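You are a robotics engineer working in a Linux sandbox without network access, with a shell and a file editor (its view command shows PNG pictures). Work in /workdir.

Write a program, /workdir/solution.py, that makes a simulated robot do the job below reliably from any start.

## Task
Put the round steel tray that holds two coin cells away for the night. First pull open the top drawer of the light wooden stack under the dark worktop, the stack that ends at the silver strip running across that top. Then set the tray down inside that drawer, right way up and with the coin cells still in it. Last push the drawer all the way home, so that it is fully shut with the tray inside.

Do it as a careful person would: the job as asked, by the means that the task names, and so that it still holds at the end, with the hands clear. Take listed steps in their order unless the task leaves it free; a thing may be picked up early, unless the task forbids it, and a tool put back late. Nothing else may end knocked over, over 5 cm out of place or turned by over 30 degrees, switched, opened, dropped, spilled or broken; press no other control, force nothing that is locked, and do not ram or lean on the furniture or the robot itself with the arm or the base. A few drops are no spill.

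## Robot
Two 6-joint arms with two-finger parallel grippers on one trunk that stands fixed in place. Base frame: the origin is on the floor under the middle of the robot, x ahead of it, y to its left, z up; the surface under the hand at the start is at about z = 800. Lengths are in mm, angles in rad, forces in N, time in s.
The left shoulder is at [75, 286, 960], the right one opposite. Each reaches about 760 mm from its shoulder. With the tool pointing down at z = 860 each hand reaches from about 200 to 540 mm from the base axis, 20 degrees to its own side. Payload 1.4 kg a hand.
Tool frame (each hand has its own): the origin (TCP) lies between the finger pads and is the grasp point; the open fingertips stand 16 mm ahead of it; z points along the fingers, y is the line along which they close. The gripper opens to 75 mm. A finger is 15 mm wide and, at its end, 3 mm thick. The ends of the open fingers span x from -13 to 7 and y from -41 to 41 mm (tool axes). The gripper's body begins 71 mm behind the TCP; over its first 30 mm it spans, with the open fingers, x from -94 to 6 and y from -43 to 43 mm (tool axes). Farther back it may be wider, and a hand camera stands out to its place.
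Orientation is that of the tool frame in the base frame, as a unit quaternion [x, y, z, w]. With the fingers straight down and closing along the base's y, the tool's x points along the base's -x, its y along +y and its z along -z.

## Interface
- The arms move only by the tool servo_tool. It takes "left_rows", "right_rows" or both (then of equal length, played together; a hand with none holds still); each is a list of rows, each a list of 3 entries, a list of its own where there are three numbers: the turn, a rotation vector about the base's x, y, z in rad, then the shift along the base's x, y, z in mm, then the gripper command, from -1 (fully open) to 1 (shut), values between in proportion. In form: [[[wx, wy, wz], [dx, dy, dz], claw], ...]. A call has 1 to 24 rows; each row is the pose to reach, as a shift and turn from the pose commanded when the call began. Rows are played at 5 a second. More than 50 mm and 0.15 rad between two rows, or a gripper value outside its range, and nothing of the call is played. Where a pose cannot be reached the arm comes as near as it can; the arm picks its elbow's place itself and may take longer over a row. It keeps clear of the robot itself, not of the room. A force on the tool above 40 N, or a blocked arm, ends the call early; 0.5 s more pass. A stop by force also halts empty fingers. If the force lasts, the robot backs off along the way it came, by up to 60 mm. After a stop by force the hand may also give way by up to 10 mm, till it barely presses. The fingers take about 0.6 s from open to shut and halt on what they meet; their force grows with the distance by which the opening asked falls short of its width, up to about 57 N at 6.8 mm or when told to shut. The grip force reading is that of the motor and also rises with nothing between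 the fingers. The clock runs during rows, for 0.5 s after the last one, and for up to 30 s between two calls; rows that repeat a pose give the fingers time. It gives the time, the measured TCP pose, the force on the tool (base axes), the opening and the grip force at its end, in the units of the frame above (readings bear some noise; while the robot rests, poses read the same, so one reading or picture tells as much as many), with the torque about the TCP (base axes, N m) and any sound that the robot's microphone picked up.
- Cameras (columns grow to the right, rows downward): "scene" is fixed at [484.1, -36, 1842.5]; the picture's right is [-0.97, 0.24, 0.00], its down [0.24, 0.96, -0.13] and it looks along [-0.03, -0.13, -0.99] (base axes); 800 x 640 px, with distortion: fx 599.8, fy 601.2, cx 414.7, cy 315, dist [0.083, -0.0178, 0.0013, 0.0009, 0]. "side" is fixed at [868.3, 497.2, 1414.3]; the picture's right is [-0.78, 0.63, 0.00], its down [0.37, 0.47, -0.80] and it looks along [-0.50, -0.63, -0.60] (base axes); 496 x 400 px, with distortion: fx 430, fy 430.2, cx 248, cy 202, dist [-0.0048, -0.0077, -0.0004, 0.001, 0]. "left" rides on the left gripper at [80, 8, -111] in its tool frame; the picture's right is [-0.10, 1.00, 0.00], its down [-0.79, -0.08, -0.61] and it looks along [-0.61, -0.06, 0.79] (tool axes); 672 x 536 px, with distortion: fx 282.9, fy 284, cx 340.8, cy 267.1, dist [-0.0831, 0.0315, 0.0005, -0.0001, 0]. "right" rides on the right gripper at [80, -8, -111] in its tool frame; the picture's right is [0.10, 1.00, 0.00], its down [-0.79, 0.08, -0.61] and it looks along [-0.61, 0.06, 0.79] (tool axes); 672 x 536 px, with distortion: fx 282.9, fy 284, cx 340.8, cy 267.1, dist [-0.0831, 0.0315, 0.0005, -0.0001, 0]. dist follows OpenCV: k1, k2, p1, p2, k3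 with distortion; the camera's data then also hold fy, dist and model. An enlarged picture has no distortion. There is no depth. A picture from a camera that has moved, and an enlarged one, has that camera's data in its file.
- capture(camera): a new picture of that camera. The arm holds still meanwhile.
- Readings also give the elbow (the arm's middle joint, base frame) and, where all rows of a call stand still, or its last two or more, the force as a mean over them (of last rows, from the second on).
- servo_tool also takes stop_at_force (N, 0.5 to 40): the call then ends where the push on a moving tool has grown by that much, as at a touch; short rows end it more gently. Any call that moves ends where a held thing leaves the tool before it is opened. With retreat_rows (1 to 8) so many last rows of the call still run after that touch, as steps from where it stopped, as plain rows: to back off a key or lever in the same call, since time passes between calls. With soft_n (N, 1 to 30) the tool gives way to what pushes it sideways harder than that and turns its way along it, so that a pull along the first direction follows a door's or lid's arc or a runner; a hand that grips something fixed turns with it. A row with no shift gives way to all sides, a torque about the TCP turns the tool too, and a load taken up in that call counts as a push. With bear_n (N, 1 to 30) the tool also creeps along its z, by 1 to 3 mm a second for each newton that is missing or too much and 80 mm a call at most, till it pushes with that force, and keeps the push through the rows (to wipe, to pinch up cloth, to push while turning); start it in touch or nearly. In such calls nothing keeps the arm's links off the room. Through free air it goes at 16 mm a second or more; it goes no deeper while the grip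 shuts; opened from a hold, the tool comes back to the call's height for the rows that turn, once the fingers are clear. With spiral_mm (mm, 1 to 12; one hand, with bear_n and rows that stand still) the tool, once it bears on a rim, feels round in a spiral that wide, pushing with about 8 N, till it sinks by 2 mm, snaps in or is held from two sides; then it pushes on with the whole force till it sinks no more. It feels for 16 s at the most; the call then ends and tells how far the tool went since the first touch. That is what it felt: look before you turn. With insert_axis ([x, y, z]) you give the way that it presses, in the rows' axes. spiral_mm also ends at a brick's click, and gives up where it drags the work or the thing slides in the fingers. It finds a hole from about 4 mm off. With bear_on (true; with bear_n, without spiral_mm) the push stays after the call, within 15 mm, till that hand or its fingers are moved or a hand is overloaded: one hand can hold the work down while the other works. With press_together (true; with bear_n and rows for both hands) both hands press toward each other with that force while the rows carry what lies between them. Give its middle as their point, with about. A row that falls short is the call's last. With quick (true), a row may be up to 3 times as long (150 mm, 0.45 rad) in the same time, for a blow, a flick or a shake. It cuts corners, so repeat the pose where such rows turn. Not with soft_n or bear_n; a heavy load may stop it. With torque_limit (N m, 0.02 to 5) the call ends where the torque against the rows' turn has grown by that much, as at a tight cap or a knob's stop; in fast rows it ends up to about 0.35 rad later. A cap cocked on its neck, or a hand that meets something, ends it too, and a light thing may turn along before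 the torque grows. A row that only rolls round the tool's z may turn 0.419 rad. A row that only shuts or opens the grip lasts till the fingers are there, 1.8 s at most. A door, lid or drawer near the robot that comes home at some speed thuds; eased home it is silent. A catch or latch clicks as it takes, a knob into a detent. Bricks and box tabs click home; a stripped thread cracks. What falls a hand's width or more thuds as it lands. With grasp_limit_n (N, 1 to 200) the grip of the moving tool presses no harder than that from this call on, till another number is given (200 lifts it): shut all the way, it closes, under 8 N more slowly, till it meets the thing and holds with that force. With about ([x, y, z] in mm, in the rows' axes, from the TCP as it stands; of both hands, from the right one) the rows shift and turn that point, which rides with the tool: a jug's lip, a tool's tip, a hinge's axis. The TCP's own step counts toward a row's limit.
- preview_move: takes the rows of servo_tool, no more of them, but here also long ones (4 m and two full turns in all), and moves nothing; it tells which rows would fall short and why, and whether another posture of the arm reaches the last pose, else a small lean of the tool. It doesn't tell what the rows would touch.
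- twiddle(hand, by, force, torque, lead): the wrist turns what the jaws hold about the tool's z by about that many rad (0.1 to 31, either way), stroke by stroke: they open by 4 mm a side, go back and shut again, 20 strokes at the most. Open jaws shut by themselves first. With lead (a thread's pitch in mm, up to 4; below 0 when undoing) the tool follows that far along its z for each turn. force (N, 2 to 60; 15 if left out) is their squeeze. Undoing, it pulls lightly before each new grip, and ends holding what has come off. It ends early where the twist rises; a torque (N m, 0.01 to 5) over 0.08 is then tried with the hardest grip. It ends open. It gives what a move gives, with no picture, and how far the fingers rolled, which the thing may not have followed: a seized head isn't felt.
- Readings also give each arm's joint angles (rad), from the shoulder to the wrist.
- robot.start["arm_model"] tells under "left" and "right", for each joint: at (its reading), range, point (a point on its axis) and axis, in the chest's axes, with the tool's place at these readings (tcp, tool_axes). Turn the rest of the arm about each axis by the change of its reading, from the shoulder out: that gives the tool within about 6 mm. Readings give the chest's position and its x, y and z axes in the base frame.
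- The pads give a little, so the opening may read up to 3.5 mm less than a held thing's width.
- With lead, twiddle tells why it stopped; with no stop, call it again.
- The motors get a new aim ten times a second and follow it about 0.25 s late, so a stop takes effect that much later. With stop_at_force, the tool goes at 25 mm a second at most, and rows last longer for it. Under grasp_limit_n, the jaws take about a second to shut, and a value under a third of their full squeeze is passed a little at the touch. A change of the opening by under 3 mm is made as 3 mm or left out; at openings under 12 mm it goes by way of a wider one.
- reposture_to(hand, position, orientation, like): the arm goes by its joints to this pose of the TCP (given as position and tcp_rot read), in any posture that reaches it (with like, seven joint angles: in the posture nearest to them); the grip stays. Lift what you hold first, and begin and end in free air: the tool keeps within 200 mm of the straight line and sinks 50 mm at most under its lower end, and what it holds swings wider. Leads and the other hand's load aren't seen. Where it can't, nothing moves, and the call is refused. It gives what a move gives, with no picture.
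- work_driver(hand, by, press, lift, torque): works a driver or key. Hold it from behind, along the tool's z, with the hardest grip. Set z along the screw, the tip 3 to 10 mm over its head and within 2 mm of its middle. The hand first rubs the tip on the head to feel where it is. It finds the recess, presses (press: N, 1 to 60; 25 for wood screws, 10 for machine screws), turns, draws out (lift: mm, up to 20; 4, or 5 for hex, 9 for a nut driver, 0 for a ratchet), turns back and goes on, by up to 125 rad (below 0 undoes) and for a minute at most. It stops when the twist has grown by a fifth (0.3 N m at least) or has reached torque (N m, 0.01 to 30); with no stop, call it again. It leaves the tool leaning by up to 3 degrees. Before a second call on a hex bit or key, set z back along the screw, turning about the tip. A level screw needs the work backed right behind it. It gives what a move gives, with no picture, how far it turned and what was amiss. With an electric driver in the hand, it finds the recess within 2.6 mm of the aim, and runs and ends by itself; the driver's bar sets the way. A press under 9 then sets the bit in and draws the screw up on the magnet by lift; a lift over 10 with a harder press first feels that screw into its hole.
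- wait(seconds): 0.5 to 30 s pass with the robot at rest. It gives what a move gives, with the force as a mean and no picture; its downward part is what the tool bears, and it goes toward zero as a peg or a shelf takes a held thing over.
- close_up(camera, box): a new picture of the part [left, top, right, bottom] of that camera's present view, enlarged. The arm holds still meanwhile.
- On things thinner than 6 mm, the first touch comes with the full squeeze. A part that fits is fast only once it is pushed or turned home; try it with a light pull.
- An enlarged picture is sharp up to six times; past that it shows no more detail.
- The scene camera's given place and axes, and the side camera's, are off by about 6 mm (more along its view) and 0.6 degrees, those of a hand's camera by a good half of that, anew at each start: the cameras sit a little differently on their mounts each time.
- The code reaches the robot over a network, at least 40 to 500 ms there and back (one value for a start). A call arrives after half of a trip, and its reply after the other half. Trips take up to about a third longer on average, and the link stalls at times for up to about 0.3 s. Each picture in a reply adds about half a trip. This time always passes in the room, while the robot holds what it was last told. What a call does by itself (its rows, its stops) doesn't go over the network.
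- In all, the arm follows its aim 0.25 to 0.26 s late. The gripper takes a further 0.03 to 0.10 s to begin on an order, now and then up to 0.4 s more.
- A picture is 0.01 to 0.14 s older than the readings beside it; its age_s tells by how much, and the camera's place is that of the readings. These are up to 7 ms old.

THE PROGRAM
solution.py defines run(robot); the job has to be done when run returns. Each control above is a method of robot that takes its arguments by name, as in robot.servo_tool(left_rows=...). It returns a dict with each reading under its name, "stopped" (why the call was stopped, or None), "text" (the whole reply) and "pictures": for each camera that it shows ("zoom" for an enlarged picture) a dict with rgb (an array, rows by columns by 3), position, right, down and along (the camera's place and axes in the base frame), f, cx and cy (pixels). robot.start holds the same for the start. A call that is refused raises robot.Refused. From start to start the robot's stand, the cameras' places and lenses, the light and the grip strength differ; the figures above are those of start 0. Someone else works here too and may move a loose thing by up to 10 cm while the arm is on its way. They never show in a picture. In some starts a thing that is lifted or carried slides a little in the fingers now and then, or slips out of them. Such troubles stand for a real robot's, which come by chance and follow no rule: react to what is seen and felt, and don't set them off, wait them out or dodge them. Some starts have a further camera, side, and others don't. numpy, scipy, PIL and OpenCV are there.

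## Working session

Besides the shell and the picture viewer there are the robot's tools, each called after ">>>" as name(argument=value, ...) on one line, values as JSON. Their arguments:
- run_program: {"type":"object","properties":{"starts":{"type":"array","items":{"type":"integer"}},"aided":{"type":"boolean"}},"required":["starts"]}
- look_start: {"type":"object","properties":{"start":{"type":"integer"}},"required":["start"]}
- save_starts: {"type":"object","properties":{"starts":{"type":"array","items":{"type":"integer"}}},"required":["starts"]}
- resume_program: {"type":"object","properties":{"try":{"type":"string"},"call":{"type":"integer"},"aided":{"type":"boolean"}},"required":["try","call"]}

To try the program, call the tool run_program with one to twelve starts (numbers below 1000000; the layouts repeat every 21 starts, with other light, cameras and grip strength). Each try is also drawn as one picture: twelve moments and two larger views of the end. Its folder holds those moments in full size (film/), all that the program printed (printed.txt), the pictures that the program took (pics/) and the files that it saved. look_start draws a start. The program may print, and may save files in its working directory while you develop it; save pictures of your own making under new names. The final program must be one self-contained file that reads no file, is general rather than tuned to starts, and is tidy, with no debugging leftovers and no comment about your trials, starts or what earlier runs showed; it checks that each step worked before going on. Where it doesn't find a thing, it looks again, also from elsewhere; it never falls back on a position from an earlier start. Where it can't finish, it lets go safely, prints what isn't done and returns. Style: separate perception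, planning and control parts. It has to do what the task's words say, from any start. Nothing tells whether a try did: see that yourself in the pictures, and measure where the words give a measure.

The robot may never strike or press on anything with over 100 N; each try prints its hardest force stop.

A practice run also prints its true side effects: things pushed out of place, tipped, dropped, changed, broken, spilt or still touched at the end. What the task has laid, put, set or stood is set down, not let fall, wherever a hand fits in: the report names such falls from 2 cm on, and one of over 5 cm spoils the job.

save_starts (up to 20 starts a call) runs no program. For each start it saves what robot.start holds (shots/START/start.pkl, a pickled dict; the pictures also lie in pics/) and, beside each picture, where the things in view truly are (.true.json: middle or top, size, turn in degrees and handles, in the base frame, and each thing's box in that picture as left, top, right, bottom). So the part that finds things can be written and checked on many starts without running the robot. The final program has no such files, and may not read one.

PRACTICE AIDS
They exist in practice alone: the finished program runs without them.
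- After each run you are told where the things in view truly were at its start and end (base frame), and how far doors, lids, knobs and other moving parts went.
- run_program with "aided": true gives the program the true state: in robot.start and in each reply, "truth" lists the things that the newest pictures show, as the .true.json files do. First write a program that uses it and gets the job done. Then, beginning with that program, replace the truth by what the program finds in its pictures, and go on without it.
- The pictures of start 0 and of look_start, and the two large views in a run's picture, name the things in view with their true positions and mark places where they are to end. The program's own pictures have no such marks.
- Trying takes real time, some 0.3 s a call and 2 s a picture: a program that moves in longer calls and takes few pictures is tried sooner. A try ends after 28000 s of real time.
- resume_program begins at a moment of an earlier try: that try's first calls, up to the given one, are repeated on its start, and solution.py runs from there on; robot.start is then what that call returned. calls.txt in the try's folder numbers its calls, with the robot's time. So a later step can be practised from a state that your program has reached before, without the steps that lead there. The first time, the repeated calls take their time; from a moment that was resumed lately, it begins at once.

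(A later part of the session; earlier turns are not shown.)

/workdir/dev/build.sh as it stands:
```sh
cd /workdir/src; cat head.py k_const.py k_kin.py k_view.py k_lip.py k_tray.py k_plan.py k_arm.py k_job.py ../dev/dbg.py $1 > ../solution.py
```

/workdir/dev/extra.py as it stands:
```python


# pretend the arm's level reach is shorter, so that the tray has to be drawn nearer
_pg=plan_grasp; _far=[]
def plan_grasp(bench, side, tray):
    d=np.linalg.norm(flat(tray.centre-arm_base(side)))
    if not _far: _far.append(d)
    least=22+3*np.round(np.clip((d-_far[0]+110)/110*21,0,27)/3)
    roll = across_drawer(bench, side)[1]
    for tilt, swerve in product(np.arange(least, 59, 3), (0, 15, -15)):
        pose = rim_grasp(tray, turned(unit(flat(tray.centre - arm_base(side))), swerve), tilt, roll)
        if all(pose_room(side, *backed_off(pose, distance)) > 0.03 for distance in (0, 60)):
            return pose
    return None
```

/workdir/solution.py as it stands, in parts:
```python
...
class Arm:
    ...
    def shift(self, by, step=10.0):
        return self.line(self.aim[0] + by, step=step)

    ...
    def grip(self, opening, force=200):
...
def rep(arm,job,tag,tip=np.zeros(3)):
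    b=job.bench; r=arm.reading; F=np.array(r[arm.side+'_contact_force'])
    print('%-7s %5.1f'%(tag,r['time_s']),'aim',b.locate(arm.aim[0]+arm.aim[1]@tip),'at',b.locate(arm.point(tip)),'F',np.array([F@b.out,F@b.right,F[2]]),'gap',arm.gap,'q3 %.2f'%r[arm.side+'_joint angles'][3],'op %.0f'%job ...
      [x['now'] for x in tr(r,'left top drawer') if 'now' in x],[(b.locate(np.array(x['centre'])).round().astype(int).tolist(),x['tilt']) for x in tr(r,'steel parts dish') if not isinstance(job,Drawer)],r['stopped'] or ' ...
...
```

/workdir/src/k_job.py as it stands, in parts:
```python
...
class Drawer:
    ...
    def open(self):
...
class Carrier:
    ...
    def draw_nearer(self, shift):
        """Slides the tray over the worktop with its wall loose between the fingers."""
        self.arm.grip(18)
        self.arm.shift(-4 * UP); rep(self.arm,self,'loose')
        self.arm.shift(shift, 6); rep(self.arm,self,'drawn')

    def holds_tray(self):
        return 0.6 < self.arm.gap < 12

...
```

```bash
cd /workdir; cat src/k_job.py
```

```text
class Lookout:
    """Finds things from afar: with the fixed cameras, and failing that with the hands held high."""

    def __init__(self, robot, arms):
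        self.robot, self.arms = robot, arms

    def fixed_view(self, name):
        return View(self.robot.capture(camera=name)["pictures"][name])

    def views(self):
        for name in ("scene", "side"):
            if name in self.robot.start["pictures"]:
                yield self.fixed_view(name)
        for inward, arm in product((25, -10), self.arms.values()):
            arm.opening = FULL_GAP
            arm.swing(*lookout_pose(arm.side, inward))
            view = arm.look()
            arm.park()
            yield view

    def find_bench(self):
        """The Bench with its origin over the middle of the drawer."""
        edge = None
        for view in self.views():
            edge = edge or find_edge(view)
            corner = edge and find_strip(view, edge)
            if corner is not None:
                return Bench(corner - STRIP_FROM_MIDDLE * edge.right, edge.out)
        raise Trouble("the worktop and its silver strip were not found")

    def tray_candidates(self, bench):
        for view in self.views():
            match, tray = find_tray(view, bench, (-330, 0), (-450, 350), WORKTOP_Z + TRAY_HEIGHT)
            note('candidate', bench.locate(tray.centre), match)
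            if match > 0.28:
                yield tray


class Drawer:
    """Opens and shuts the top drawer with one arm. Keeps the drawer's place as that arm reads it."""

    def __init__(self, arms, bench):
        self.spot = choose_spot(bench)
        if self.spot is None:
            raise Trouble("the drawer is out of reach")
        self.arm, self.strokes = arms[self.spot.side], plan_strokes(bench, self.spot)
        self.bench, self.lip_z, self.opening = bench, LIP_Z, 0.0
        self.droop = 0.0  # degrees by which the fingers point lower than they read
        note(self.spot, self.strokes.merit, self.strokes.ajar)

    def open(self):
        arm = self.arm
        arm.opening = FULL_GAP
        arm.swing(self.bench.at(150, self.spot.right, 860), front_axes(self.bench, self.spot, pitch=-25))
        for trim in (0, 0, -6, 6, -12, 12, 0, 0):
            if self.opening < 25:
                self.sight_lip()
                eased = self.ease_out(trim)
                self.strokes = plan_strokes(self.bench, self.spot, self.lip_z, self.droop)
                if not eased:
                    continue
            if self.opening < self.strokes.ajar - 25 and not self.pull(self.strokes.near, self.strokes.ajar):
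                continue
            if self.pull(self.strokes.far, WIDE_OPEN):
                arm.park()
                return
        raise Trouble("the drawer could not be pulled open")

    def place_tip(self, R, out, z, step=15.0):
        """Brings the lower fingertip to a place in front of the drawer; returns the tip in tool axes."""
        tip = lower_tip(R, self.arm.opening)
        self.arm.reach(self.bench.at(out, self.spot.right, z), R, tip, step)
        return tip

    def move_edge(self, out):
        self.bench = Bench(self.bench.at(out, 0, 0), self.bench.out)

    def sight_lip(self):
        """Finds the lip with the hand's camera, since the arm's readings are too coarse to go by."""
        self.arm.opening, distance = FULL_GAP, 60
        rises = [-20, 20, -35, 35]
        for _ in range(6):
            self.place_tip(self.strokes.near, self.opening + distance, self.lip_z - 35, step=25)
            lip = find_lip(self.arm.look(), self.bench, self.spot.right)
            rep(self.arm,self,'sight',lower_tip(self.strokes.near,FULL_GAP)); note('lip',lip)
            if lip is not None and abs(lip[0]) < 50:
                settled = distance < 40 and np.hypot(lip[0], lip[1] - self.lip_z) < 7
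                self.move_edge(lip[0])
                self.lip_z, distance = lip[1], 35
                if settled:
                    return
            elif rises:
                self.lip_z = LIP_Z + rises.pop(0)
        if distance > 40:
            raise Trouble("the drawer's lip was not seen")

    def clamp(self, R, trim):
        """Takes the worktop's edge and the lip together, lightly; returns the levelled orientation or None."""
        arm = self.arm
        tip = self.place_tip(R, self.opening + 38, self.lip_z - 12 + trim)
        rep(arm,self,'before',tip)
        if arm.feel(tip, -self.bench.out, self.opening + 80, lag=4, step=3.5) is None:
            raise Trouble("the drawer's front was not felt where it was seen")
        rep(arm,self,'face',tip)
        self.opening = 0.0
        arm.relax(R)
        arm.grip(0, 28)
        tip = lower_tip(R, LIP_SPAN)
        rep(arm,self,'clamp',tip)
        if abs(arm.gap - LIP_SPAN) > 7:
            return None
        slope = 3 * (arm.gap - LIP_SPAN + 0.7)  # sloping fingers stay farther apart, and would slide off the lip
        if slope > 2:
            self.droop = min(self.droop + slope, 12)
            R = front_axes(self.bench, self.spot, pitch=self.droop - 8)
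            arm.line(arm.point(tip) - self.bench.out - R @ tip, R, step=4)
            rep(arm,self,'level',tip)
        return R

    def ease_out(self, trim):
        """The lip lies flush under the worktop, so no finger fits over it. Drawing back from the clamp,
        the upper finger slides on the worktop and the lower one brings the drawer out by a fingertip."""
        arm, out = self.arm, self.bench.out
        R = self.clamp(self.strokes.near, trim)
        if R is not None:
            tip = lower_tip(R, LIP_SPAN)
            start = arm.point(tip)
            self.move_edge(self.bench.locate(start)[0] + LIP_OVERHANG)
            self.lip_z = start[2]
            for lead in (14, 6, 4, 3, 3, 3, 3, 3, 3):
                moved = arm.shift(lead * out, 2)
                drawn = (arm.point(tip) - start) @ out
                rep(arm,self,'draw',tip)
                if not moved or drawn > 14 or arm.gap < LIP_SPAN - 6:
                    break
            self.opening = float(np.clip(drawn - 4, 0, LIP_OVERHANG))
            arm.relax(R)
        arm.grip(FULL_GAP)
        arm.shift(35 * out)
        rep(arm,self,'eased',lower_tip(self.strokes.near,FULL_GAP))
        return self.opening > 4

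    def holds_lip(self):
        return abs(self.arm.gap - LIP_HEIGHT - 1) < 5

    def pinch(self, R):
        """Shuts the fingers on the lip, as deep as the worktop's edge or the drawer's front allows."""
        arm, out = self.arm, self.bench.out
        arm.opening = LIP_HEIGHT + 22
        height = self.lip_z - 11
        arm.line(self.bench.at(self.opening + 30, self.spot.right, height) - R @ lower_tip(R, arm.opening), R, 15)
        tip = self.place_tip(R, self.opening + 12, height)
        rep(arm,self,'before',tip)
        arm.feel(tip, -out, 22, lag=3, step=2.5 if self.opening < 25 else 6)
        rep(arm,self,'in',tip)
        arm.relax(R)
        arm.grip(0)
        rep(arm,self,'pinch',lower_tip(R, LIP_HEIGHT))
        return self.holds_lip()

    def pull(self, R, target):
        """Pinches the lip and pulls the drawer out to target; True if it came."""
        arm, out, tip = self.arm, self.bench.out, lower_tip(R, LIP_HEIGHT)
        moving = self.pinch(R)
        if not moving:
            self.opening = max(self.opening - 15, 0.0)
        arm.load = (tip, 4 * out)
        while moving and self.opening < target - 8:
            stroke, before = min(target - self.opening, 20 + self.opening / 2, 70), arm.point(tip)
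            moving = arm.line(before + stroke * out - R @ tip, R, step=8) and self.holds_lip()
            if self.holds_lip():
                self.opening = self.bench.locate(arm.point(tip))[0] + LIP_OVERHANG / 2
                self.lip_z = arm.point(tip)[2]
            moving = moving and (arm.point(tip) - before) @ out > 0.2 * stroke
            rep(arm,self,'pull',tip)
        arm.relax(R)
        arm.grip(LIP_HEIGHT + 26)
        arm.shift(25 * out, 8)
        rep(arm,self,'let go',tip)
        return self.opening > target - 25

    def shut(self):
        """Pushes the drawer's front with the shut fingers, the last stretch slowly, till it goes no further."""
        arm, bench, right, height = self.arm, self.bench, self.spot.right, self.lip_z - 32
        first = plan_push(bench, self.spot, self.opening - 60, self.opening + 35, height)
        last = plan_push(bench, self.spot, -25, 60, height)
        tip = lower_tip(first, 0)
        arm.opening = 0
        arm.swing(bench.at(self.opening + 35, right, 860) - first @ tip, first)
        arm.line(bench.at(self.opening + 35, right, height) - first @ tip, first, step=20)
        self.place_tip(first, self.opening + 10, height)
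        rep(arm,self,'prepush',tip)
        stops = [np.inf]
        for _ in range(4):
            arm.load = (tip, -5 * bench.out)
            if bench.locate(arm.point(tip))[0] > 25:
                arm.line(bench.at(12, right, height) - last @ tip, last, step=9)
            rep(arm,self,'push',tip)
            face = arm.feel(tip, -bench.out, 55, lag=4, step=1.5, rows=2)
            rep(arm,self,'home',tip)
            arm.relax(last, 2 * bench.out)
            stops.append(np.inf if face is None else bench.locate(face)[0] + LIP_OVERHANG)
            if stops[-1] < 12 and stops[-2] - stops[-1] < 2:
                self.opening = 0.0
                break
        arm.shift(90 * bench.out, 15)
        arm.park()
        if self.opening > 0:
            raise Trouble("the drawer did not go all the way home")


class Carrier:
    """Moves the tray from the worktop into the open drawer."""

    def __init__(self, arms, lookout, bench, opening):
        self.arms, self.lookout, self.bench, self.opening = arms, lookout, bench, opening
        self.arm = self.goal = None
        self.reads_high = 0.0  # by how much the arm's readings put the tray too high

    def stow(self):
        """Returns the number of coin cells seen in the tray once it stands in the drawer."""
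        for _ in range(7):
            tray = self.search_worktop()
            if self.arm is None:
                raise Trouble("the tray was not found within reach")
            if tray is not None:
                self.fetch(tray)
            left_behind = tray is not None and self.bench.locate(self.arm.pose[0])[0] < 0
            cells = None if left_behind else self.search_drawer()
            self.arm.park()
            if cells is not None:
                return cells
        raise Trouble("the tray could not be set into the drawer")

    def search_worktop(self):
        """Brings the open hand close over the tray's rim on the worktop; returns the tray or None."""
        for tray in self.lookout.tray_candidates(self.bench):
            side = choose_carrier(self.bench, tray, self.opening)
            if side is None:
                continue
            if self.arm is not self.arms[side]:
                self.arm = self.arms[side]
                self.choose_goal()
            self.arm.opening = 40
            self.arm.swing(*backed_off(plan_grasp(self.bench, side, tray), 150))
            tray = self.close_in(tray)
            if tray is not None:
                self.reads_high = tray.centre[2] - WORKTOP_Z - TRAY_HEIGHT
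                return tray
            self.arm.park()
        return None

    def close_in(self, tray):
        """Nears the rim in steps, looking again after each, till the tray is where it was last seen."""
        arm, tray = self.arm, self.sight(tray)
        for distance in (60, 35, 60, 35, 60, 35):
            if tray is None:
                break
            arm.reach(*backed_off(plan_grasp(self.bench, arm.side, tray), distance), step=20)
            before, tray = tray, self.sight(tray)
            if tray is not None and distance < 40 and np.linalg.norm(tray.centre - before.centre) < 8:
                return tray
        return None

    def sight(self, expected):
        """The tray on the worktop as the hand sees it, or None if it is not there or out of reach."""
        tray = sight_tray(self.arm.look(), self.bench, expected); rep(self.arm,self,'sight')
        return tray if tray is not None and plan_grasp(self.bench, self.arm.side, tray) is not None else None

    def search_drawer(self):
        """The number of coin cells that show in the tray in the drawer, or None if the tray is not there."""
        arm, (p, R), counts = self.arm, self.place_pose(), []
        if np.linalg.norm(flat(p - arm.pose[0])) > 50:
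            arm.swing(flat(p) + 930 * UP, R)
        across = across_drawer(self.bench, arm.side)[0]
        for rise, aside in ((100, 0), (160, 80), (200, 40)):  # glare on the steel can hide a cell from one side
            arm.line(p + rise * UP + aside * across, R, step=15)
            view = arm.look()
            tray = sight_tray(view, self.bench, Tray(self.goal.centre + self.reads_high * UP, UP)); rep(arm,self,'sight')
            if tray is not None:
                counts.append(count_cells(view, self.bench, tray)); note('cells',counts,DBG[-2:])
            if 2 in counts:
                break
        return max(counts, default=None)

    def choose_goal(self):
        """Picks the tray's place on the drawer's floor, by the scene camera or else by the hand's."""
        bench, side, out = self.bench, self.arm.side, drawer_middle(self.opening)
        limits = place_limits(bench, side)
        right = find_free_place(self.lookout.fixed_view("scene"), bench, out, limits)
        if right is None:
            p, R = plan_place(bench, side, stowed_tray(bench, self.opening, 0))
            self.arm.opening = FULL_GAP
            self.arm.swing(flat(p) + 900 * UP, R)
            self.arm.line(flat(p) + 810 * UP)
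            right = find_free_place(self.arm.look(), bench, out, limits)
            self.arm.line(flat(p) + 920 * UP)
        self.goal = None if right is None else stowed_tray(bench, self.opening, right)
        if self.goal is None or plan_place(bench, side, self.goal) is None:
            raise Trouble("no free place for the tray was seen in the drawer")

    def place_pose(self):
        p, R = plan_place(self.bench, self.arm.side, self.goal)
        return p + self.reads_high * UP, R

    def fetch(self, tray):
        """Lowers the fingers over the tray's wall, brings the tray on, and lets go of it."""
        arm = self.arm
        grasp, shift = plan_grasp(self.bench, arm.side, tray), plan_draw(self.bench, arm.side, tray)
        arm.reach(*backed_off(grasp, 28), step=10)
        arm.shift(28 * grasp[1][:, 2], 7)
        rep(arm,self,'at rim')
        if shift is None:
            self.carry(tray)
        else:
            self.draw_nearer(shift)
        arm.grip(32); rep(arm,self,'open')
        arm.line(*backed_off((arm.pose[0], arm.aim[1]), 30), step=10); rep(arm,self,'away')
        arm.line(*backed_off((arm.aim[0] + 25 * UP, arm.aim[1]), 25), step=15)

    def draw_nearer(self, shift):
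        """Slides the tray over the worktop with its wall loose between the fingers."""
        self.arm.grip(18)
        self.arm.shift(-4 * UP); rep(self.arm,self,'loose')
        self.arm.shift(shift, 6); rep(self.arm,self,'drawn')

    def holds_tray(self):
        return 0.6 < self.arm.gap < 12

    def carry(self, tray):
        """Pinches the wall and sets the tray down at the goal or, if the way is barred, where it stood."""
        arm = self.arm
        arm.grip(0)
        rep(arm,self,'closed')
        if not self.holds_tray():
            return
        start = arm.pose[0], arm.aim[1]
        arm.load = (start[1].T @ (tray.centre - start[0]), TRAY_WEIGHT * UP)
        arm.line(*backed_off(start, 38), step=8); rep(arm,self,'lift')
        for p, R in (self.place_pose(), start):
            if not self.holds_tray() or self.travel(p + 25 * UP, R):
                break
        rep(arm,self,'down')
        if self.holds_tray():
            arm.feel(np.zeros(3), -UP, 280, lag=6, step=4); rep(arm,self,'rest')
        arm.relax(arm.aim[1], -2 * UP); rep(arm,self,'unload')

    def travel(self, p, R):
        """To a pose over the worktop or in the drawer, clear of the worktop's edge; False if stopped on the way."""
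        arm = self.arm
        here = arm.pose[0]
        if np.linalg.norm(flat(p - here)) > 50:
            height = max(here[2], WORKTOP_Z + TRAY_HEIGHT + self.reads_high + 32) * UP
            if not (arm.line(flat(here) + height, step=18) and arm.reach(flat(p) + height, R, step=18)):
                return False
            rep(arm,self,'over')
        if arm.pose[0][2] > p[2] + 100 and not arm.reach(p + 85 * UP, R, step=18):
            return False
        return arm.reach(p, R, step=12)


def run(robot):
    arms = {side: Arm(robot, side) for side in SIGN}
    lookout = Lookout(robot, arms)
    undone = ["the drawer is not opened", "the tray is not in the drawer", "the drawer is not shut on the tray"]
    try:
        for arm in arms.values():
            arm.park()
        bench = lookout.find_bench()
        drawer = Drawer(arms, bench)
        drawer.open()
        undone.pop(0)
        if Carrier(arms, lookout, bench, drawer.opening).stow() < 2:
            print("Not sure: both coin cells could not be made out in the tray")
        undone.pop(0)
        drawer.shut()
    except (Trouble, robot.Refused) as trouble:
        print(f"Gave up, as {trouble}. Not done: {'; '.join(undone)}.")
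        for arm in arms.values():
            arm.withdraw()
```

```bash
cd /workdir; cat src/k_lip.py src/k_tray.py src/k_plan.py
```

```text
def find_lip(view, bench, right):
    """Out and height of the lower edge of the shut drawer's lip at right, from a hand's camera level with
    it, or None. The top edge of the worktop lies a known way above it, which gives the distance."""
    heights, rights = np.arange(680, 880, 0.5), np.arange(-200, 201, 1.5)
    tones, seen = view.sample(grid(bench.origin, UP, heights, bench.right, rights))
    kernel = np.repeat([-1 / 6, 0, 1 / 6], [6, 1, 6])[:, None]
    seen = cv2.erode(seen.astype(np.uint8), np.ones_like(kernel, np.uint8)) > 0
    greyer = -cv2.filter2D(tones[..., 1] + tones[..., 2], -1, kernel) * seen * (heights < 800)[:, None]
    good = greyer.max(0) > 0.15  # wood below, metal above
    line = fit_line(rights[good], heights[greyer.argmax(0)][good], 1.0)
    if line is None:
        return None
    above = heights[:, None] - np.polyval(line, rights)
    face = seen & (above > 0.55 * LIP_SPAN) & (above < 0.7 * LIP_SPAN)
    beyond = (np.linalg.norm(tones - np.median(tones[face], axis=0), axis=-1) > 0.4) & (above > 0.6 * LIP_SPAN)
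    spans = above[beyond.argmax(0), np.arange(len(rights))]  # up to where the dark face first ends
    in_view = (seen | (above < 0) | (above > spans)).all(0)
    spans = spans[in_view & (spans > 0.7 * LIP_SPAN) & (spans < 1.4 * LIP_SPAN)]
    if len(spans) < 20:
        return None
    scale = LIP_SPAN / np.percentile(spans, 30)
    camera_out, camera_right, camera_z = bench.locate(view.position)
    z = np.polyval(line, camera_right + (right - camera_right) / scale)
    DBG.append((line,len(spans),np.percentile(spans,[10,30,50,70,90])))
    return camera_out * (1 - scale), camera_z + (z - camera_z) * scale


Tray = namedtuple("Tray", "centre normal")  # of the rim


def match_circles(view, bench, outs, rights, z, radii, cell):
    """Points of a level plane, and for each how well the edges between these radii run round it."""
    reach = int(1.5 * radii[1] / cell) + 2
    points = bench.plane(*(np.arange(low - reach * cell, high + reach * cell, cell) for low, high in (outs, rights)), z)
    tones, seen = view.sample(points)
    tones = cv2.GaussianBlur(tones, (0, 0), 0.7)
    seen = cv2.erode(seen.astype(np.uint8), np.ones((5, 5), np.uint8))
    slope = (cv2.Sobel(tones, -1, 1, 0) + 1j * cv2.Sobel(tones, -1, 0, 1)) / 8
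    edges = seen * (slope ** 2).sum(-1) / ((np.abs(slope) ** 2).sum(-1) + 0.04 ** 2)  # as doubled angles
    offsets = np.arange(-reach, reach + 1) * cell
    spokes = offsets[None] + 1j * offsets[:, None]

    def ring(low, high):
        inside = (np.abs(spokes) >= low) & (np.abs(spokes) <= high)
        return inside / inside.sum()

    def gather(image, kernel):
        return cv2.filter2D(image.astype(np.float32), -1, kernel.astype(np.float32))

    radial, around = ring(*radii) * np.exp(2j * np.angle(spokes)), ring(1.18 * radii[1], 1.43 * radii[1])
    score = gather(edges.real, radial.real) + gather(edges.imag, radial.imag) - 0.5 * gather(np.abs(edges), around)
    score /= np.maximum(gather(seen, np.abs(radial)), 0.7)
    return points[reach:-reach, reach:-reach], score[reach:-reach, reach:-reach]


def find_tray(view, bench, outs, rights, z):
    """How well the best circle of the tray's size matches at the height z, and the Tray that it would be."""
    points, score = match_circles(view, bench, outs, rights, z, (TRAY_RADIUS - 7, TRAY_RADIUS + 2), 2.0)
    best = np.unravel_index(score.argmax(), score.shape)
    return score[best], Tray(points[best], UP)


def count_cells(view, bench, tray):
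    """How many coin cells show in the tray, up to two."""
    out, right, z = bench.locate(tray.centre - CELL_DEPTH * tray.normal)
    spread = TRAY_FOOT_RADIUS - CELL_RADIUS + 2
    points, score = match_circles(view, bench, (out - spread, out + spread), (right - spread, right + spread), z,
                                  (CELL_RADIUS - 1.2, CELL_RADIUS + 1.2), 1.0)
    score[np.linalg.norm(points - bench.at(out, right, z), axis=-1) > spread] = 0
    for count in range(2):
        best = np.unravel_index(score.argmax(), score.shape)
        DBG.append(score[best])
        if score[best] < 0.17:
            return count
        score[np.linalg.norm(points - points[best], axis=-1) < 1.6 * CELL_RADIUS] = 0
    return 2


def fit_rim(view, guess, on_dark):
    """The tray's rim in space from its outline in a close picture, and the number of points found on it.
    That number is 0 if there is no level rim near the guess."""
    angles = np.linspace(0, 2 * np.pi, 180, endpoint=False)
    tray = guess
    for reach in (10, 6, 3):
        a = unit(np.cross(tray.normal, [0.0, 1.0, 0.0]))
        b = np.cross(tray.normal, a)
        spokes = np.outer(np.cos(angles), a) + np.outer(np.sin(angles), b)
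        radii = TRAY_RADIUS + np.arange(reach + 3, -reach - 3, -0.3)
        tones, seen = view.sample(tray.centre + radii[None, :, None] * spokes[:, None])
        light = uniform_filter1d(np.log(np.exp(tones[..., 0]) + 25), 5, axis=0, mode="wrap")
        rise = light[:, 7:-3] - light[:, 3:-7]
        edge = rise - 0.4 * (light[:, 3:-7] - light[:, :-10])
        edge = np.tanh((np.maximum(edge, 0) if on_dark else np.abs(edge)) / 0.1)
        outside = np.maximum.accumulate(np.pad(edge, ((0, 0), (6, 0)))[:, :-6], axis=1)
        merit = edge - outside + 0.05 * np.abs(rise)
        wall = spokes * np.cos(np.radians(TRAY_FLARE + 13)) - tray.normal * np.sin(np.radians(TRAY_FLARE + 13))
        wall_shows = (wall * (view.position - tray.centre - TRAY_RADIUS * spokes)).sum(1) > 0
        seen = seen.all(1) & ~wall_shows
        usable = seen & (merit.max(1) > 0.25)
        if usable.sum() < 50:
            return 0, guess
        outline = tray.centre + radii[5:-5][merit.argmax(1), None] * spokes  # the outermost edge on each spoke
        rays = outline[usable] - view.position

        def moved(x):
            return Tray(tray.centre + x[:3], unit(tray.normal + x[3] * a + x[4] * b))

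        def misses(x):
            centre, normal = moved(x)
            hits = view.position + rays * ((centre - view.position) @ normal / (rays @ normal))[:, None]
            return np.append(np.linalg.norm(hits - centre, axis=1) - TRAY_RADIUS, 4 * (normal - guess.normal))

        fit = least_squares(misses, np.zeros(5), loss="cauchy", f_scale=reach / 8, x_scale=[1, 1, 1, 0.02, 0.02])
        tray = moved(fit.x)
    on_rim = (np.abs(fit.fun[:-3]) < 1.0).sum()
    plausible = on_rim > max(50, 0.53 * seen.sum()) and tray.normal[2] > np.cos(np.radians(11))
    return (on_rim if plausible else 0), tray


def sight_tray(view, bench, expected):
    """The tray near where it is expected, in a close picture, or None. Several heights are tried,
    since the hand's camera lies off its readings."""
    out, right, z = bench.locate(expected.centre)
    area, on_worktop = ((out - 130, out + 130), (right - 130, right + 130)), z > WORKTOP_UNDERSIDE_Z
    circles = [find_tray(view, bench, *area, z + rise) for rise in (0, -15, 15, 30)]
    fits = [fit_rim(view, circle, on_worktop) for match, circle in circles if match > 0.2]
    points, tray = max(fits, key=lambda fit: fit[0], default=(0, None))
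    note('sight',[round(float(c[0]),2) for c in circles],[int(f[0]) for f in fits],tray and bench.locate(tray.centre),tray and round(np.degrees(np.arccos(tray.normal[2]))))
    if points:
        return tray
    match, circle = circles[0]
    return circle if match > 0.48 else None


def find_free_place(view, bench, out, limits):
    """The right, within limits, with most room on the drawer's floor at out; None if the tray fits nowhere."""
    cell = 2.0
    outs, rights = np.arange(out - 100, out + 100, cell), np.arange(-INNER_HALF_WIDTH, INNER_HALF_WIDTH + 1, cell)
    tones, seen = view.sample(bench.plane(outs, rights, FLOOR_Z))
    if seen.mean() < 0.7:
        return None
    tones = cv2.GaussianBlur(tones, (0, 0), 1.0)
    slope = np.hypot(*(np.linalg.norm(cv2.Sobel(tones, -1, dx, 1 - dx) / 8, axis=-1) for dx in (0, 1)))
    tint = np.linalg.norm((tones - np.median(tones[seen], axis=0))[..., 1:], axis=-1)
    taken = (seen & ((slope > 0.045) | (tint > 0.3))).astype(np.uint8)
    _, labels, stats, _ = cv2.connectedComponentsWithStats(taken)
    taken[stats[labels, cv2.CC_STAT_AREA] < 12] = 0
    taken[:, [0, -1]] = 1
    # Distances along the drawer count more, since only the place across it is free to choose.
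    stretched = cv2.resize(1 - taken, None, fx=1, fy=1.5, interpolation=cv2.INTER_NEAREST)
    room = cell * cv2.distanceTransform(stretched, cv2.DIST_L2, 5)[len(stretched) // 2]
    room[(rights < limits[0]) | (rights > limits[1])] = 0
    DBG.append((tones,taken,seen,room)); note('room',room.max(),rights[room.argmax()])
    return rights[room.argmax()] if room.max() > TRAY_FOOT_RADIUS + 5 else None


# ---------------------------------------------------------------- planning

Spot = namedtuple("Spot", "side right way")  # on the lip; way is 1 if it lies right of the arm, else -1
Strokes = namedtuple("Strokes", "merit near ajar far")  # the orientation up to ajar, and from there on
HELD_RIM = np.array([5.0, 50.5, 1.0])  # the TCP from the rim's centre: along the rim, toward it, and down
HAND_TO_WALL = 112.0  # the room that the leaning hand needs beside the TCP in the drawer


def park_pose(side):
    p = np.array([230.0, 480.0 * SIGN[side], 1000.0])
    return p, tool_axes(p - arm_base(side), 0)


def lookout_pose(side, inward):
    heading = turned([1.0, 0, 0], -SIGN[side] * inward)
    return arm_base(side) + 380 * heading + 80 * UP, tool_axes(heading, 30)


def front_axes(bench, spot, yaw=10, pitch=-8.0):
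    """Fingers toward the drawer's front, one above the other."""
    return tool_axes(turned(-bench.out, -spot.way * yaw), 90 + pitch, 90 * spot.way)


def lower_tip(R, gap):
    """The lower fingertip in tool axes."""
    return np.array([0.0, -np.sign(R[2, 1]) * gap / 2, TIP_AHEAD])


def front_room(bench, spot, R, nearest, farthest, z):
    """The least joint room with the fingertips between these distances in front of the shut drawer."""
    places = [bench.at(out, spot.right, z) - R @ lower_tip(R, LIP_HEIGHT) for out in np.linspace(nearest, farthest, 7)]
    if any((p + R @ WRIST_IN_TOOL)[0] < 220 for p in places):  # too near the trunk
        return -1.0
    return min(pose_room(spot.side, p, R) for p in places)


def plan_strokes(bench, spot, z=LIP_Z, droop=0.0):
    """Two strokes that open the drawer, as neither wrist nor elbow allows one orientation all the way.
    Their merit is the joints' room, up to what is enough, and then how level and square they are."""
    near, enough = front_axes(bench, spot, pitch=droop - 8), 0.08
    near_room, ajar = max((min(front_room(bench, spot, near, -20, out + 20, z), enough), out)
                          for out in range(50, 131, 20))
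    options = []
    for yaw, pitch in product(range(5, -21, -5), range(-4, -26, -2)):
        far = front_axes(bench, spot, yaw, pitch)
        room = min(front_room(bench, spot, far, ajar - 35, WIDE_OPEN + 20, z), enough)
        options.append(Strokes(min(room, near_room) + room + (pitch - 0.6 * abs(yaw)) / 1000, near, ajar, far))
    return max(options, key=lambda strokes: strokes.merit)


def choose_spot(bench):
    """The arm and the spot on the lip that allow the best pull, or None if the drawer is out of reach."""
    spots = [Spot(side, right, 1 if right > bench.locate(arm_base(side))[1] else -1)
             for side, right in product(SIGN, range(-150, 151, 30))]
    merit, spot = max((plan_strokes(bench, spot).merit, spot) for spot in spots)
    return spot if merit > -0.3 else None


def plan_push(bench, spot, nearest, farthest, z):
    """The most level orientation that leaves the joints ample room for pushing along this stretch."""
    choices = [front_axes(bench, spot, yaw, pitch) for pitch, yaw in product(range(-12, -34, -3), (5, -5, 15, -15))]
    return max(choices, key=lambda R: min(front_room(bench, spot, R, nearest, farthest, z), 0.4))


def rim_grasp(tray, heading, tilt, roll):
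    """The pose that pinches the tray's wall on the near side, with the tray lying toward heading."""
    R = tool_axes(heading, tilt, roll)
    inward = unit(heading - (heading @ tray.normal) * tray.normal)
    return tray.centre + HELD_RIM[0] * R[:, 0] - HELD_RIM[1] * inward - HELD_RIM[2] * tray.normal, R


def backed_off(pose, distance):
    return pose[0] - distance * pose[1][:, 2], pose[1]


def across_drawer(bench, side):
    """Heading across the drawer away from the arm, and the roll that has the camera on the bench's side."""
    heading = -np.sign(bench.locate(arm_base(side))[1]) * bench.right
    return heading, min((90, -90), key=lambda roll: tool_axes(heading, TRAY_FLARE, roll)[:, 0] @ bench.out)


def plan_grasp(bench, side, tray):
    """The rim grasp on the worktop with the least tilt that the arm reaches, or None."""
    roll = across_drawer(bench, side)[1]
    for tilt, swerve in product(np.arange(TRAY_FLARE, 59, 3), (0, 15, -15)):
        pose = rim_grasp(tray, turned(unit(flat(tray.centre - arm_base(side))), swerve), tilt, roll)
        if all(pose_room(side, *backed_off(pose, distance)) > 0.03 for distance in (0, 60)):
            return pose
    return None


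def grasp_tips_tray(bench, side, tray):
    """By how many degrees the grasp on the worktop would tip the tray."""
    grasp = plan_grasp(bench, side, tray)
    return 90.0 if grasp is None else np.degrees(np.arccos(-grasp[1][2, 2])) - TRAY_FLARE


def plan_draw(bench, side, tray):
    """The shift that brings a far tray to where the arm can take it up level, or None if it is there."""
    if grasp_tips_tray(bench, side, tray) < 7:
        return None
    toward_arm = unit(flat(arm_base(side) - tray.centre))
    distance = min(range(10, 200, 10),
                   key=lambda d: round(grasp_tips_tray(bench, side, Tray(tray.centre + d * toward_arm, UP))))
    shift = (distance + 20) * toward_arm
    overhang = bench.locate(tray.centre + shift)[0] + TRAY_RADIUS + 15
    return shift - max(overhang, 0) * bench.out


def plan_place(bench, side, tray):
    """The rim grasp of a tray in the drawer, the hand lying along the drawer, or None."""
    heading, roll = across_drawer(bench, side)
    for swerve in (0, 8, -8, 16, -16, 24, -24):
        p, R = rim_grasp(tray, turned(heading, swerve), TRAY_FLARE, roll)
        if all(pose_room(side, p + rise * UP, R) > 0.08 for rise in (-10, 130, 260)):
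            return p, R
    return None


def drawer_middle(opening):
    """The out at which the hand has the same room toward the drawer's front and the worktop."""
    return (opening - FRONT_THICKNESS) / 2 + 4


def place_limits(bench, side):
    """The rights between which the tray can be set down with the hand clear of the drawer's sides."""
    shift = HELD_RIM[1] * (across_drawer(bench, side)[0] @ bench.right)
    return np.clip(shift + np.array([-1, 1]) * (INNER_HALF_WIDTH - HAND_TO_WALL), -70, 70)


def stowed_tray(bench, opening, right):
    return Tray(bench.at(drawer_middle(opening), right, FLOOR_Z + TRAY_HEIGHT), UP)


def choose_carrier(bench, tray, opening):
    """The nearest arm that reaches both the tray and the inside of the drawer, or None."""
    for side in sorted(SIGN, key=lambda s: np.linalg.norm(tray.centre - arm_base(s))):
        if plan_grasp(bench, side, tray) and plan_place(bench, side, stowed_tray(bench, opening, 0)):
            return side
    return None
```

```bash
cd /workdir; cat src/k_arm.py dev/dbg.py; ls runs | tail -30; ls runs/030_start21 runs/030_start21/film
```

```text
# ---------------------------------------------------------------- control

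class Trouble(Exception):
    """A step cannot be done."""


class Arm:
    """One arm. Keeps track of the commanded pose and turns absolute poses into rows."""

    def __init__(self, robot, side):
        self.robot, self.side, self.reading = robot, side, robot.start
        self.aim = self.sent = self.pose  # aim: where the tool is to rest; sent: that, allowing for the load
        self.load = None                  # a point in tool axes, and the force that the tool exerts there
        self.opening = self.gap

    @property
    def pose(self):
        return (np.array(self.reading[f"{self.side}_position"], float),
                Rotation.from_quat(self.reading[f"{self.side}_tcp_rot"]).as_matrix())

    @property
    def gap(self):
        return float(self.reading[f"{self.side}_finger_gap"])

    @property
    def force(self):
        return np.array(self.reading[f"{self.side}_contact_force"], float)

    def point(self, in_tool):
        p, R = self.pose
        return p + R @ in_tool

    def look(self):
        return View(self.robot.capture(camera=self.side)["pictures"][self.side], self.pose, self.gap)

    def _play(self, commands, **options):
        claw = float(np.clip(1 - 2 * self.opening / FULL_GAP, -1, 1))
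        commands = [step for pair in zip([self.sent] + commands, commands) for step in steps_between(*pair, 48, 0.145)]
        for first in range(0, len(commands), 24):
            chunk, (p0, R0) = commands[first:first + 24], self.sent
            rows = [[Rotation.from_matrix(R @ R0.T).as_rotvec().tolist(), (p - p0).tolist(), claw] for p, R in chunk]
            self.reading = self.robot.servo_tool(**{f"{self.side}_rows": rows}, **options)
            short = re.search(r"row (\d+): .*short by ([\d.]+) mm", self.reading["text"])
            if self.reading["stopped"] or short:
                self.aim = self.sent = self.pose
                if not self.reading["stopped"] and float(short[2]) < 2:  # that row's place was still reached
                    self.sent = chunk[int(short[1]) - 1]
                return False
            self.sent = chunk[-1]
        return True

    def _follow(self, poses):
        pairs, self.aim = zip([self.aim] + poses, poses), poses[-1]
        return self._play([command_for(self.side, before, pose, self.load) for before, pose in pairs])

    def line(self, p, R=None, step=30.0):
        """Straight to a pose at step mm a row; False if the robot stopped on the way."""
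        return self._follow(steps_between(self.aim, (p, self.aim[1] if R is None else R), step, min(0.12, step / 150)))

    def shift(self, by, step=10.0):
        return self.line(self.aim[0] + by, step=step)

    def swing(self, p, R):
        """Through free air to a pose, evenly in the joints; False if the robot stopped on the way."""
        start, end = joints_for(self.side, *self.aim), joints_for(self.side, p, R)
        if start is None or end is None:
            return self.line(p, R)
        poses = [self.aim]
        fine = [arm_chain(self.side, start + t * (end - start))[:2] for t in np.linspace(0, 1, 120)]
        for pose, following in zip(fine, fine[1:] + [(p, R)]):
            distance, angle = pose_distance(poses[-1], following)
            if distance > 40 or angle > 0.13:
                poses.append(pose)
        return self._follow(poses[1:] + [(p, R)])

    def park(self):
        self.load = None
        p, R = self.pose
        if p[2] < 880:
            self.line(flat(p) + 890 * UP, R)
        self.swing(*park_pose(self.side))

    def withdraw(self):
        """Out of whatever the fingers are at, and away."""
        if np.linalg.norm(self.pose[0] - park_pose(self.side)[0]) > 50:
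            self.relax(self.pose[1])
            self.grip(min(self.gap + 25, FULL_GAP))
            self.line(*backed_off(self.pose, 50), step=10)
            self.park()

    def reach(self, p, R, in_tool=np.zeros(3), step=30.0):
        """Brings a point of the tool straight to p, then takes up the lag of the soft joints."""
        moved = self.line(p - R @ in_tool, R, step)
        for _ in range(2):
            error = p - self.point(in_tool)
            if moved and 2 < np.linalg.norm(error) < 45:
                moved = self.shift(error)
        return moved

    def feel(self, in_tool, direction, distance, lag, step=3.0, rows=1):
        """Creeps along direction till that point of the tool is held back by lag.
        Returns where the point stands then, or None if nothing was met."""
        start = self.point(in_tool)
        for travel in np.arange(step, distance + lag + step, step):
            gone = self.point(in_tool) - start
            drift = gone - (gone @ direction) * direction
            nudge = step * direction - 0.4 * np.clip(drift, -4, 4)
            moved = self.shift(nudge, np.linalg.norm(nudge) / (rows - 0.1))
            behind = travel - (self.point(in_tool) - start) @ direction
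            trace(self, travel, behind, -self.force @ direction, drift)
            if not moved or behind > lag or -self.force @ direction > 23:
                return self.point(in_tool)
        return None

    def relax(self, R, by=np.zeros(3)):
        """Stops pressing on what the tool touches."""
        self.load = None
        return self.line(self.pose[0] + by, R, step=5)

    def grip(self, opening, force=200):
        self.opening = opening
        for _ in range(2):
            before = self.gap
            self._play([self.sent] * 3, grasp_limit_n=force)
            if abs(self.gap - opening) < 1 or abs(self.gap - before) < 0.5:
                break


import pickle
np.set_printoptions(precision=1, suppress=True, linewidth=200)
DBG=[]; LOG=open('log.txt','w',buffering=1)
def things(r):
    t=r.get('truth') or []; return t['things'] if isinstance(t,dict) else t
def tr(r,name): return [x for x in things(r) if x['name']==name]
def note(*a): print('    #',*[str(x).replace('array','').replace('np.float64','') for x in a],file=LOG)
def trace(arm,travel,behind,res,drift): print('       feel %.0f behind %.1f res %.1f drift %.1f'%(travel,behind,res,np.linalg.norm(drift)),file=LOG)
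def rep(arm,job,tag,tip=np.zeros(3)):
    b=job.bench; r=arm.reading; F=np.array(r[arm.side+'_contact_force'])
    print('%-7s %5.1f'%(tag,r['time_s']),'aim',b.locate(arm.aim[0]+arm.aim[1]@tip),'at',b.locate(arm.point(tip)),'F',np.array([F@b.out,F@b.right,F[2]]),'gap',arm.gap,'q3 %.2f'%r[arm.side+'_joint angles'][3],'op %.0f'%job.opening,
      [x['now'] for x in tr(r,'left top drawer') if 'now' in x],[(b.locate(np.array(x['centre'])).round().astype(int).tolist(),x['tilt']) for x in tr(r,'steel parts dish') if not isinstance(job,Drawer)],r['stopped'] or '',r.get('sound') or '',file=LOG)
def held(c):
    arm=c.arm; p,R=arm.pose; toward=np.sign(R[2,1]); flare=np.radians(TRAY_FLARE)
    inward,normal=np.array([0,toward*np.cos(flare),np.sin(flare)]),np.array([0,toward*np.sin(flare),-np.cos(flare)])
    centre=HELD_RIM@np.array([[-1.0,0,0],inward,normal])
    t=fit_rim(arm.look(),Tray(p+R@centre,R@normal),p[2]>840 and c.bench.locate(p)[0]<0)
    note('held',t and ((t.centre-p)@R-centre,100*(t.normal@R-normal)))
_pl=Arm._play
def _play(self,poses,**o):
    ok=_pl(self,poses,**o)
    t=self.reading['text']
    if not ok or 'out of reach' in t or 'sound' in t.lower() or 'heard' in t.lower():
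        for f in (LOG,None): print('    !',self.side,self.reading['time_s'],(self.reading['stopped'] or '')[:90],'|',[l for l in t.split('\n') if 'out of reach' in l or 'sound' in l.lower() or 'heard' in l.lower()],file=f)
    return ok
Arm._play=_play
026_start20
027_start22
027_start23
027_start24
027_start25
027_start26
027_start27
027_start28
027_start29
027_start30
027_start31
028_start21
028_start27
028_start28
028_start32
028_start33
028_start34
028_start35
028_start36
028_start37
028_start38
028_start39
029_start21
029_start28
029_start32
029_start35
030_start21
030_start28
030_start32
030_start35
runs/030_start21:
calls.txt
film
film.png
log.txt
pics
printed.txt
solution.py

runs/030_start21/film:
00_0s.png
01_23s.png
02_42s.png
03_64s.png
04_87s.png
05_101s.png
06_119s.png
07_147s.png
08_174s.png
09_213s.png
10_242s.png
11_282s.png
```

```bash
cd /workdir; grep -n -E "^(at rim|loose|drawn|open|away)" runs/030_start21/log.txt | head -20; ls runs/030_start21/pics | head -40
```

```text
64:at rim  103.4 aim [-125.4   14.   842.7] at [-124.    14.6  841.8] F [3.3 3.8 1.5] gap 40.0 q3 1.40 op 341 [341.9] [([-146, -37, 815], 0)]  
65:loose   105.6 aim [-125.4   14.   838.7] at [-124.1   13.8  837.6] F [5.3 7.  1.7] gap 17.9 q3 1.41 op 341 [341.9] [([-146, -37, 815], 0)]  
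66:drawn   110.0 aim [-57.8 100.8 838.7] at [-58.  100.6 838.9] F [-2.2 -2.8 -0.5] gap 17.9 q3 2.02 op 341 [341.9] [([-145, -35, 815], 0)]  
67:open    111.3 aim [-57.8 100.8 838.7] at [-57.9 101.4 838.4] F [-3.  -3.1 -0.8] gap 32.0 q3 2.03 op 341 [341.9] [([-145, -35, 815], 0)]  
68:away    112.7 aim [-46.1 116.6 861.4] at [-45.6 116.4 861.4] F [-1.9 -1.8 -2.1] gap 32.0 q3 2.09 op 341 [341.9] [([-145, -35, 815], 0)]  
76:at rim  131.9 aim [-122.8   17.5  838. ] at [-121.8   16.9  836.8] F [6.6 9.5 1.8] gap 40.0 q3 1.44 op 341 [341.9] [([-145, -35, 815], 0)]  
77:loose   134.0 aim [-122.8   17.5  834. ] at [-122.5   16.1  835.5] F [-0.5 -1.2  2. ] gap 17.9 q3 1.44 op 341 [341.9] [([-145, -35, 815], 0)]  
78:drawn   138.4 aim [-55.2 104.2 834. ] at [-56.1 103.2 834.8] F [-2.7 -3.7 -2.1] gap 17.9 q3 2.05 op 341 [341.9] [([-144, -32, 815], 0)]  
79:open    139.7 aim [-55.2 104.2 834. ] at [-55.8 103.4 834.7] F [-1.7 -1.  -1.2] gap 32.0 q3 2.05 op 341 [341.9] [([-144, -32, 815], 0)]  
80:away    140.9 aim [-43.9 118.6 857.7] at [-45.  118.4 857.8] F [-1.7 -3.1 -3.5] gap 32.0 q3 2.12 op 341 [341.9] [([-144, -32, 815], 0)]  
88:at rim  159.3 aim [-120.8   20.1  838.3] at [-119.2   21.   835.6] F [3.8 5.4 0.8] gap 40.0 q3 1.38 op 341 [341.9] [([-144, -32, 815], 0)]  
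89:loose   161.4 aim [-120.8   20.1  834.3] at [-119.3   18.2  835. ] F [-2.1 -1.6  2.1] gap 17.9 q3 1.38 op 341 [341.9] [([-144, -32, 815], 0)]  
90:drawn   165.4 aim [-59.3  99.  834.3] at [-60.7  97.6 834.6] F [-2.1 -3.5 -1.7] gap 17.9 q3 1.95 op 341 [341.9] [([-142, -27, 815], 0)]  
91:open    166.7 aim [-59.3  99.  834.3] at [-60.3  97.9 834.5] F [-3.2 -3.1 -1.6] gap 32.0 q3 1.96 op 341 [341.9] [([-142, -27, 815], 0)]  
92:away    167.9 aim [-49.2 112.1 858.5] at [-50.1 112.3 858.8] F [-3.2 -3.8 -1.7] gap 32.0 q3 2.01 op 341 [341.9] [([-142, -27, 815], 0)]  
100:at rim  186.5 aim [-120.5   23.7  840.3] at [-120.8   21.5  842.2] F [2.9 3.9 2.5] gap 40.0 q3 1.40 op 341 [341.9] [([-142, -27, 815], 0)]  
101:loose   188.6 aim [-120.5   23.7  836.3] at [-120.2   22.2  837.4] F [2.4 4.4 0.4] gap 17.9 q3 1.40 op 341 [341.9] [([-143, -28, 815], 0)]  
102:drawn   192.6 aim [-58.6 102.3 836.3] at [-59.1 100.9 836.2] F [-3.3 -3.2 -1.4] gap 17.9 q3 1.97 op 341 [341.9] [([-141, -25, 815], 0)]  
103:open    193.9 aim [-58.6 102.3 836.3] at [-59.2 101.1 836.1] F [-1.8 -2.6 -1.6] gap 32.0 q3 1.97 op 341 [341.9] [([-141, -25, 815], 0)]  
104:away    195.1 aim [-48.  115.3 860.1] at [-48.8 115.8 859.9] F [-2.9 -2.8 -2.9] gap 32.0 q3 2.03 op 341 [341.9] [([-141, -25, 815], 0)]  
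000_left.json
000_left.png
000_right.json
000_right.png
000_scene.json
000_scene.png
000_side.json
000_side.png
003_scene.json
003_scene.png
008_left.json
008_left.png
010_left.json
010_left.png
088_scene.json
088_scene.png
089_scene.json
089_scene.png
092_right.json
092_right.png
095_right.json
095_right.png
097_right.json
097_right.png
112_scene.json
112_scene.png
114_right.json
114_right.png
119_right.json
119_right.png
122_right.json
122_right.png
134_scene.json
134_scene.png
136_right.json
136_right.png
139_right.json
139_right.png
143_right.json
143_right.png
```

View /workdir/runs/030_start21/film.png

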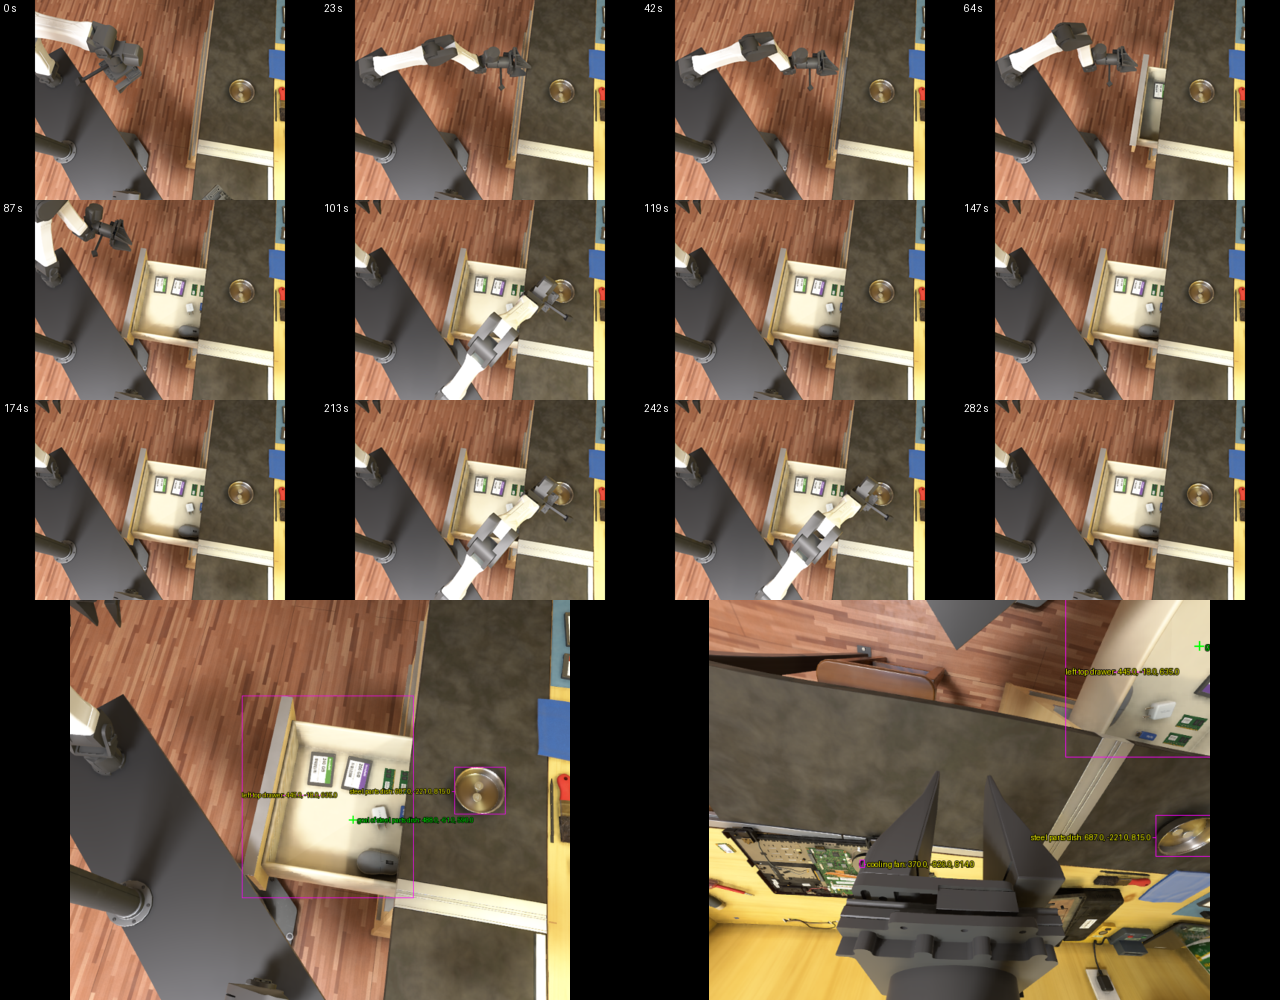

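```bash
cd /workdir; python3 - <<'E'
p='src/k_job.py'; s=open(p).read()
old=s[s.index('    def draw_nearer(self, shift):'):s.index('    def holds_tray(self):')]
new='''    def draw_nearer(self, shift):
        """Slides the tray over the worktop, pinched too lightly to tip."""
        self.arm.grip(0, 4); rep(self.arm,self,'loose')
        self.arm.shift(shift/2, 6); rep(self.arm,self,'drawn')
        self.arm.shift(shift/2, 6); rep(self.arm,self,'drawn')

'''
open(p,'w').write(s.replace(old,new))
E
sh dev/build.sh ../dev/extra.py; python3 -c "import ast;ast.parse(open('/workdir/solution.py').read())"
```

```text
(no output)
```

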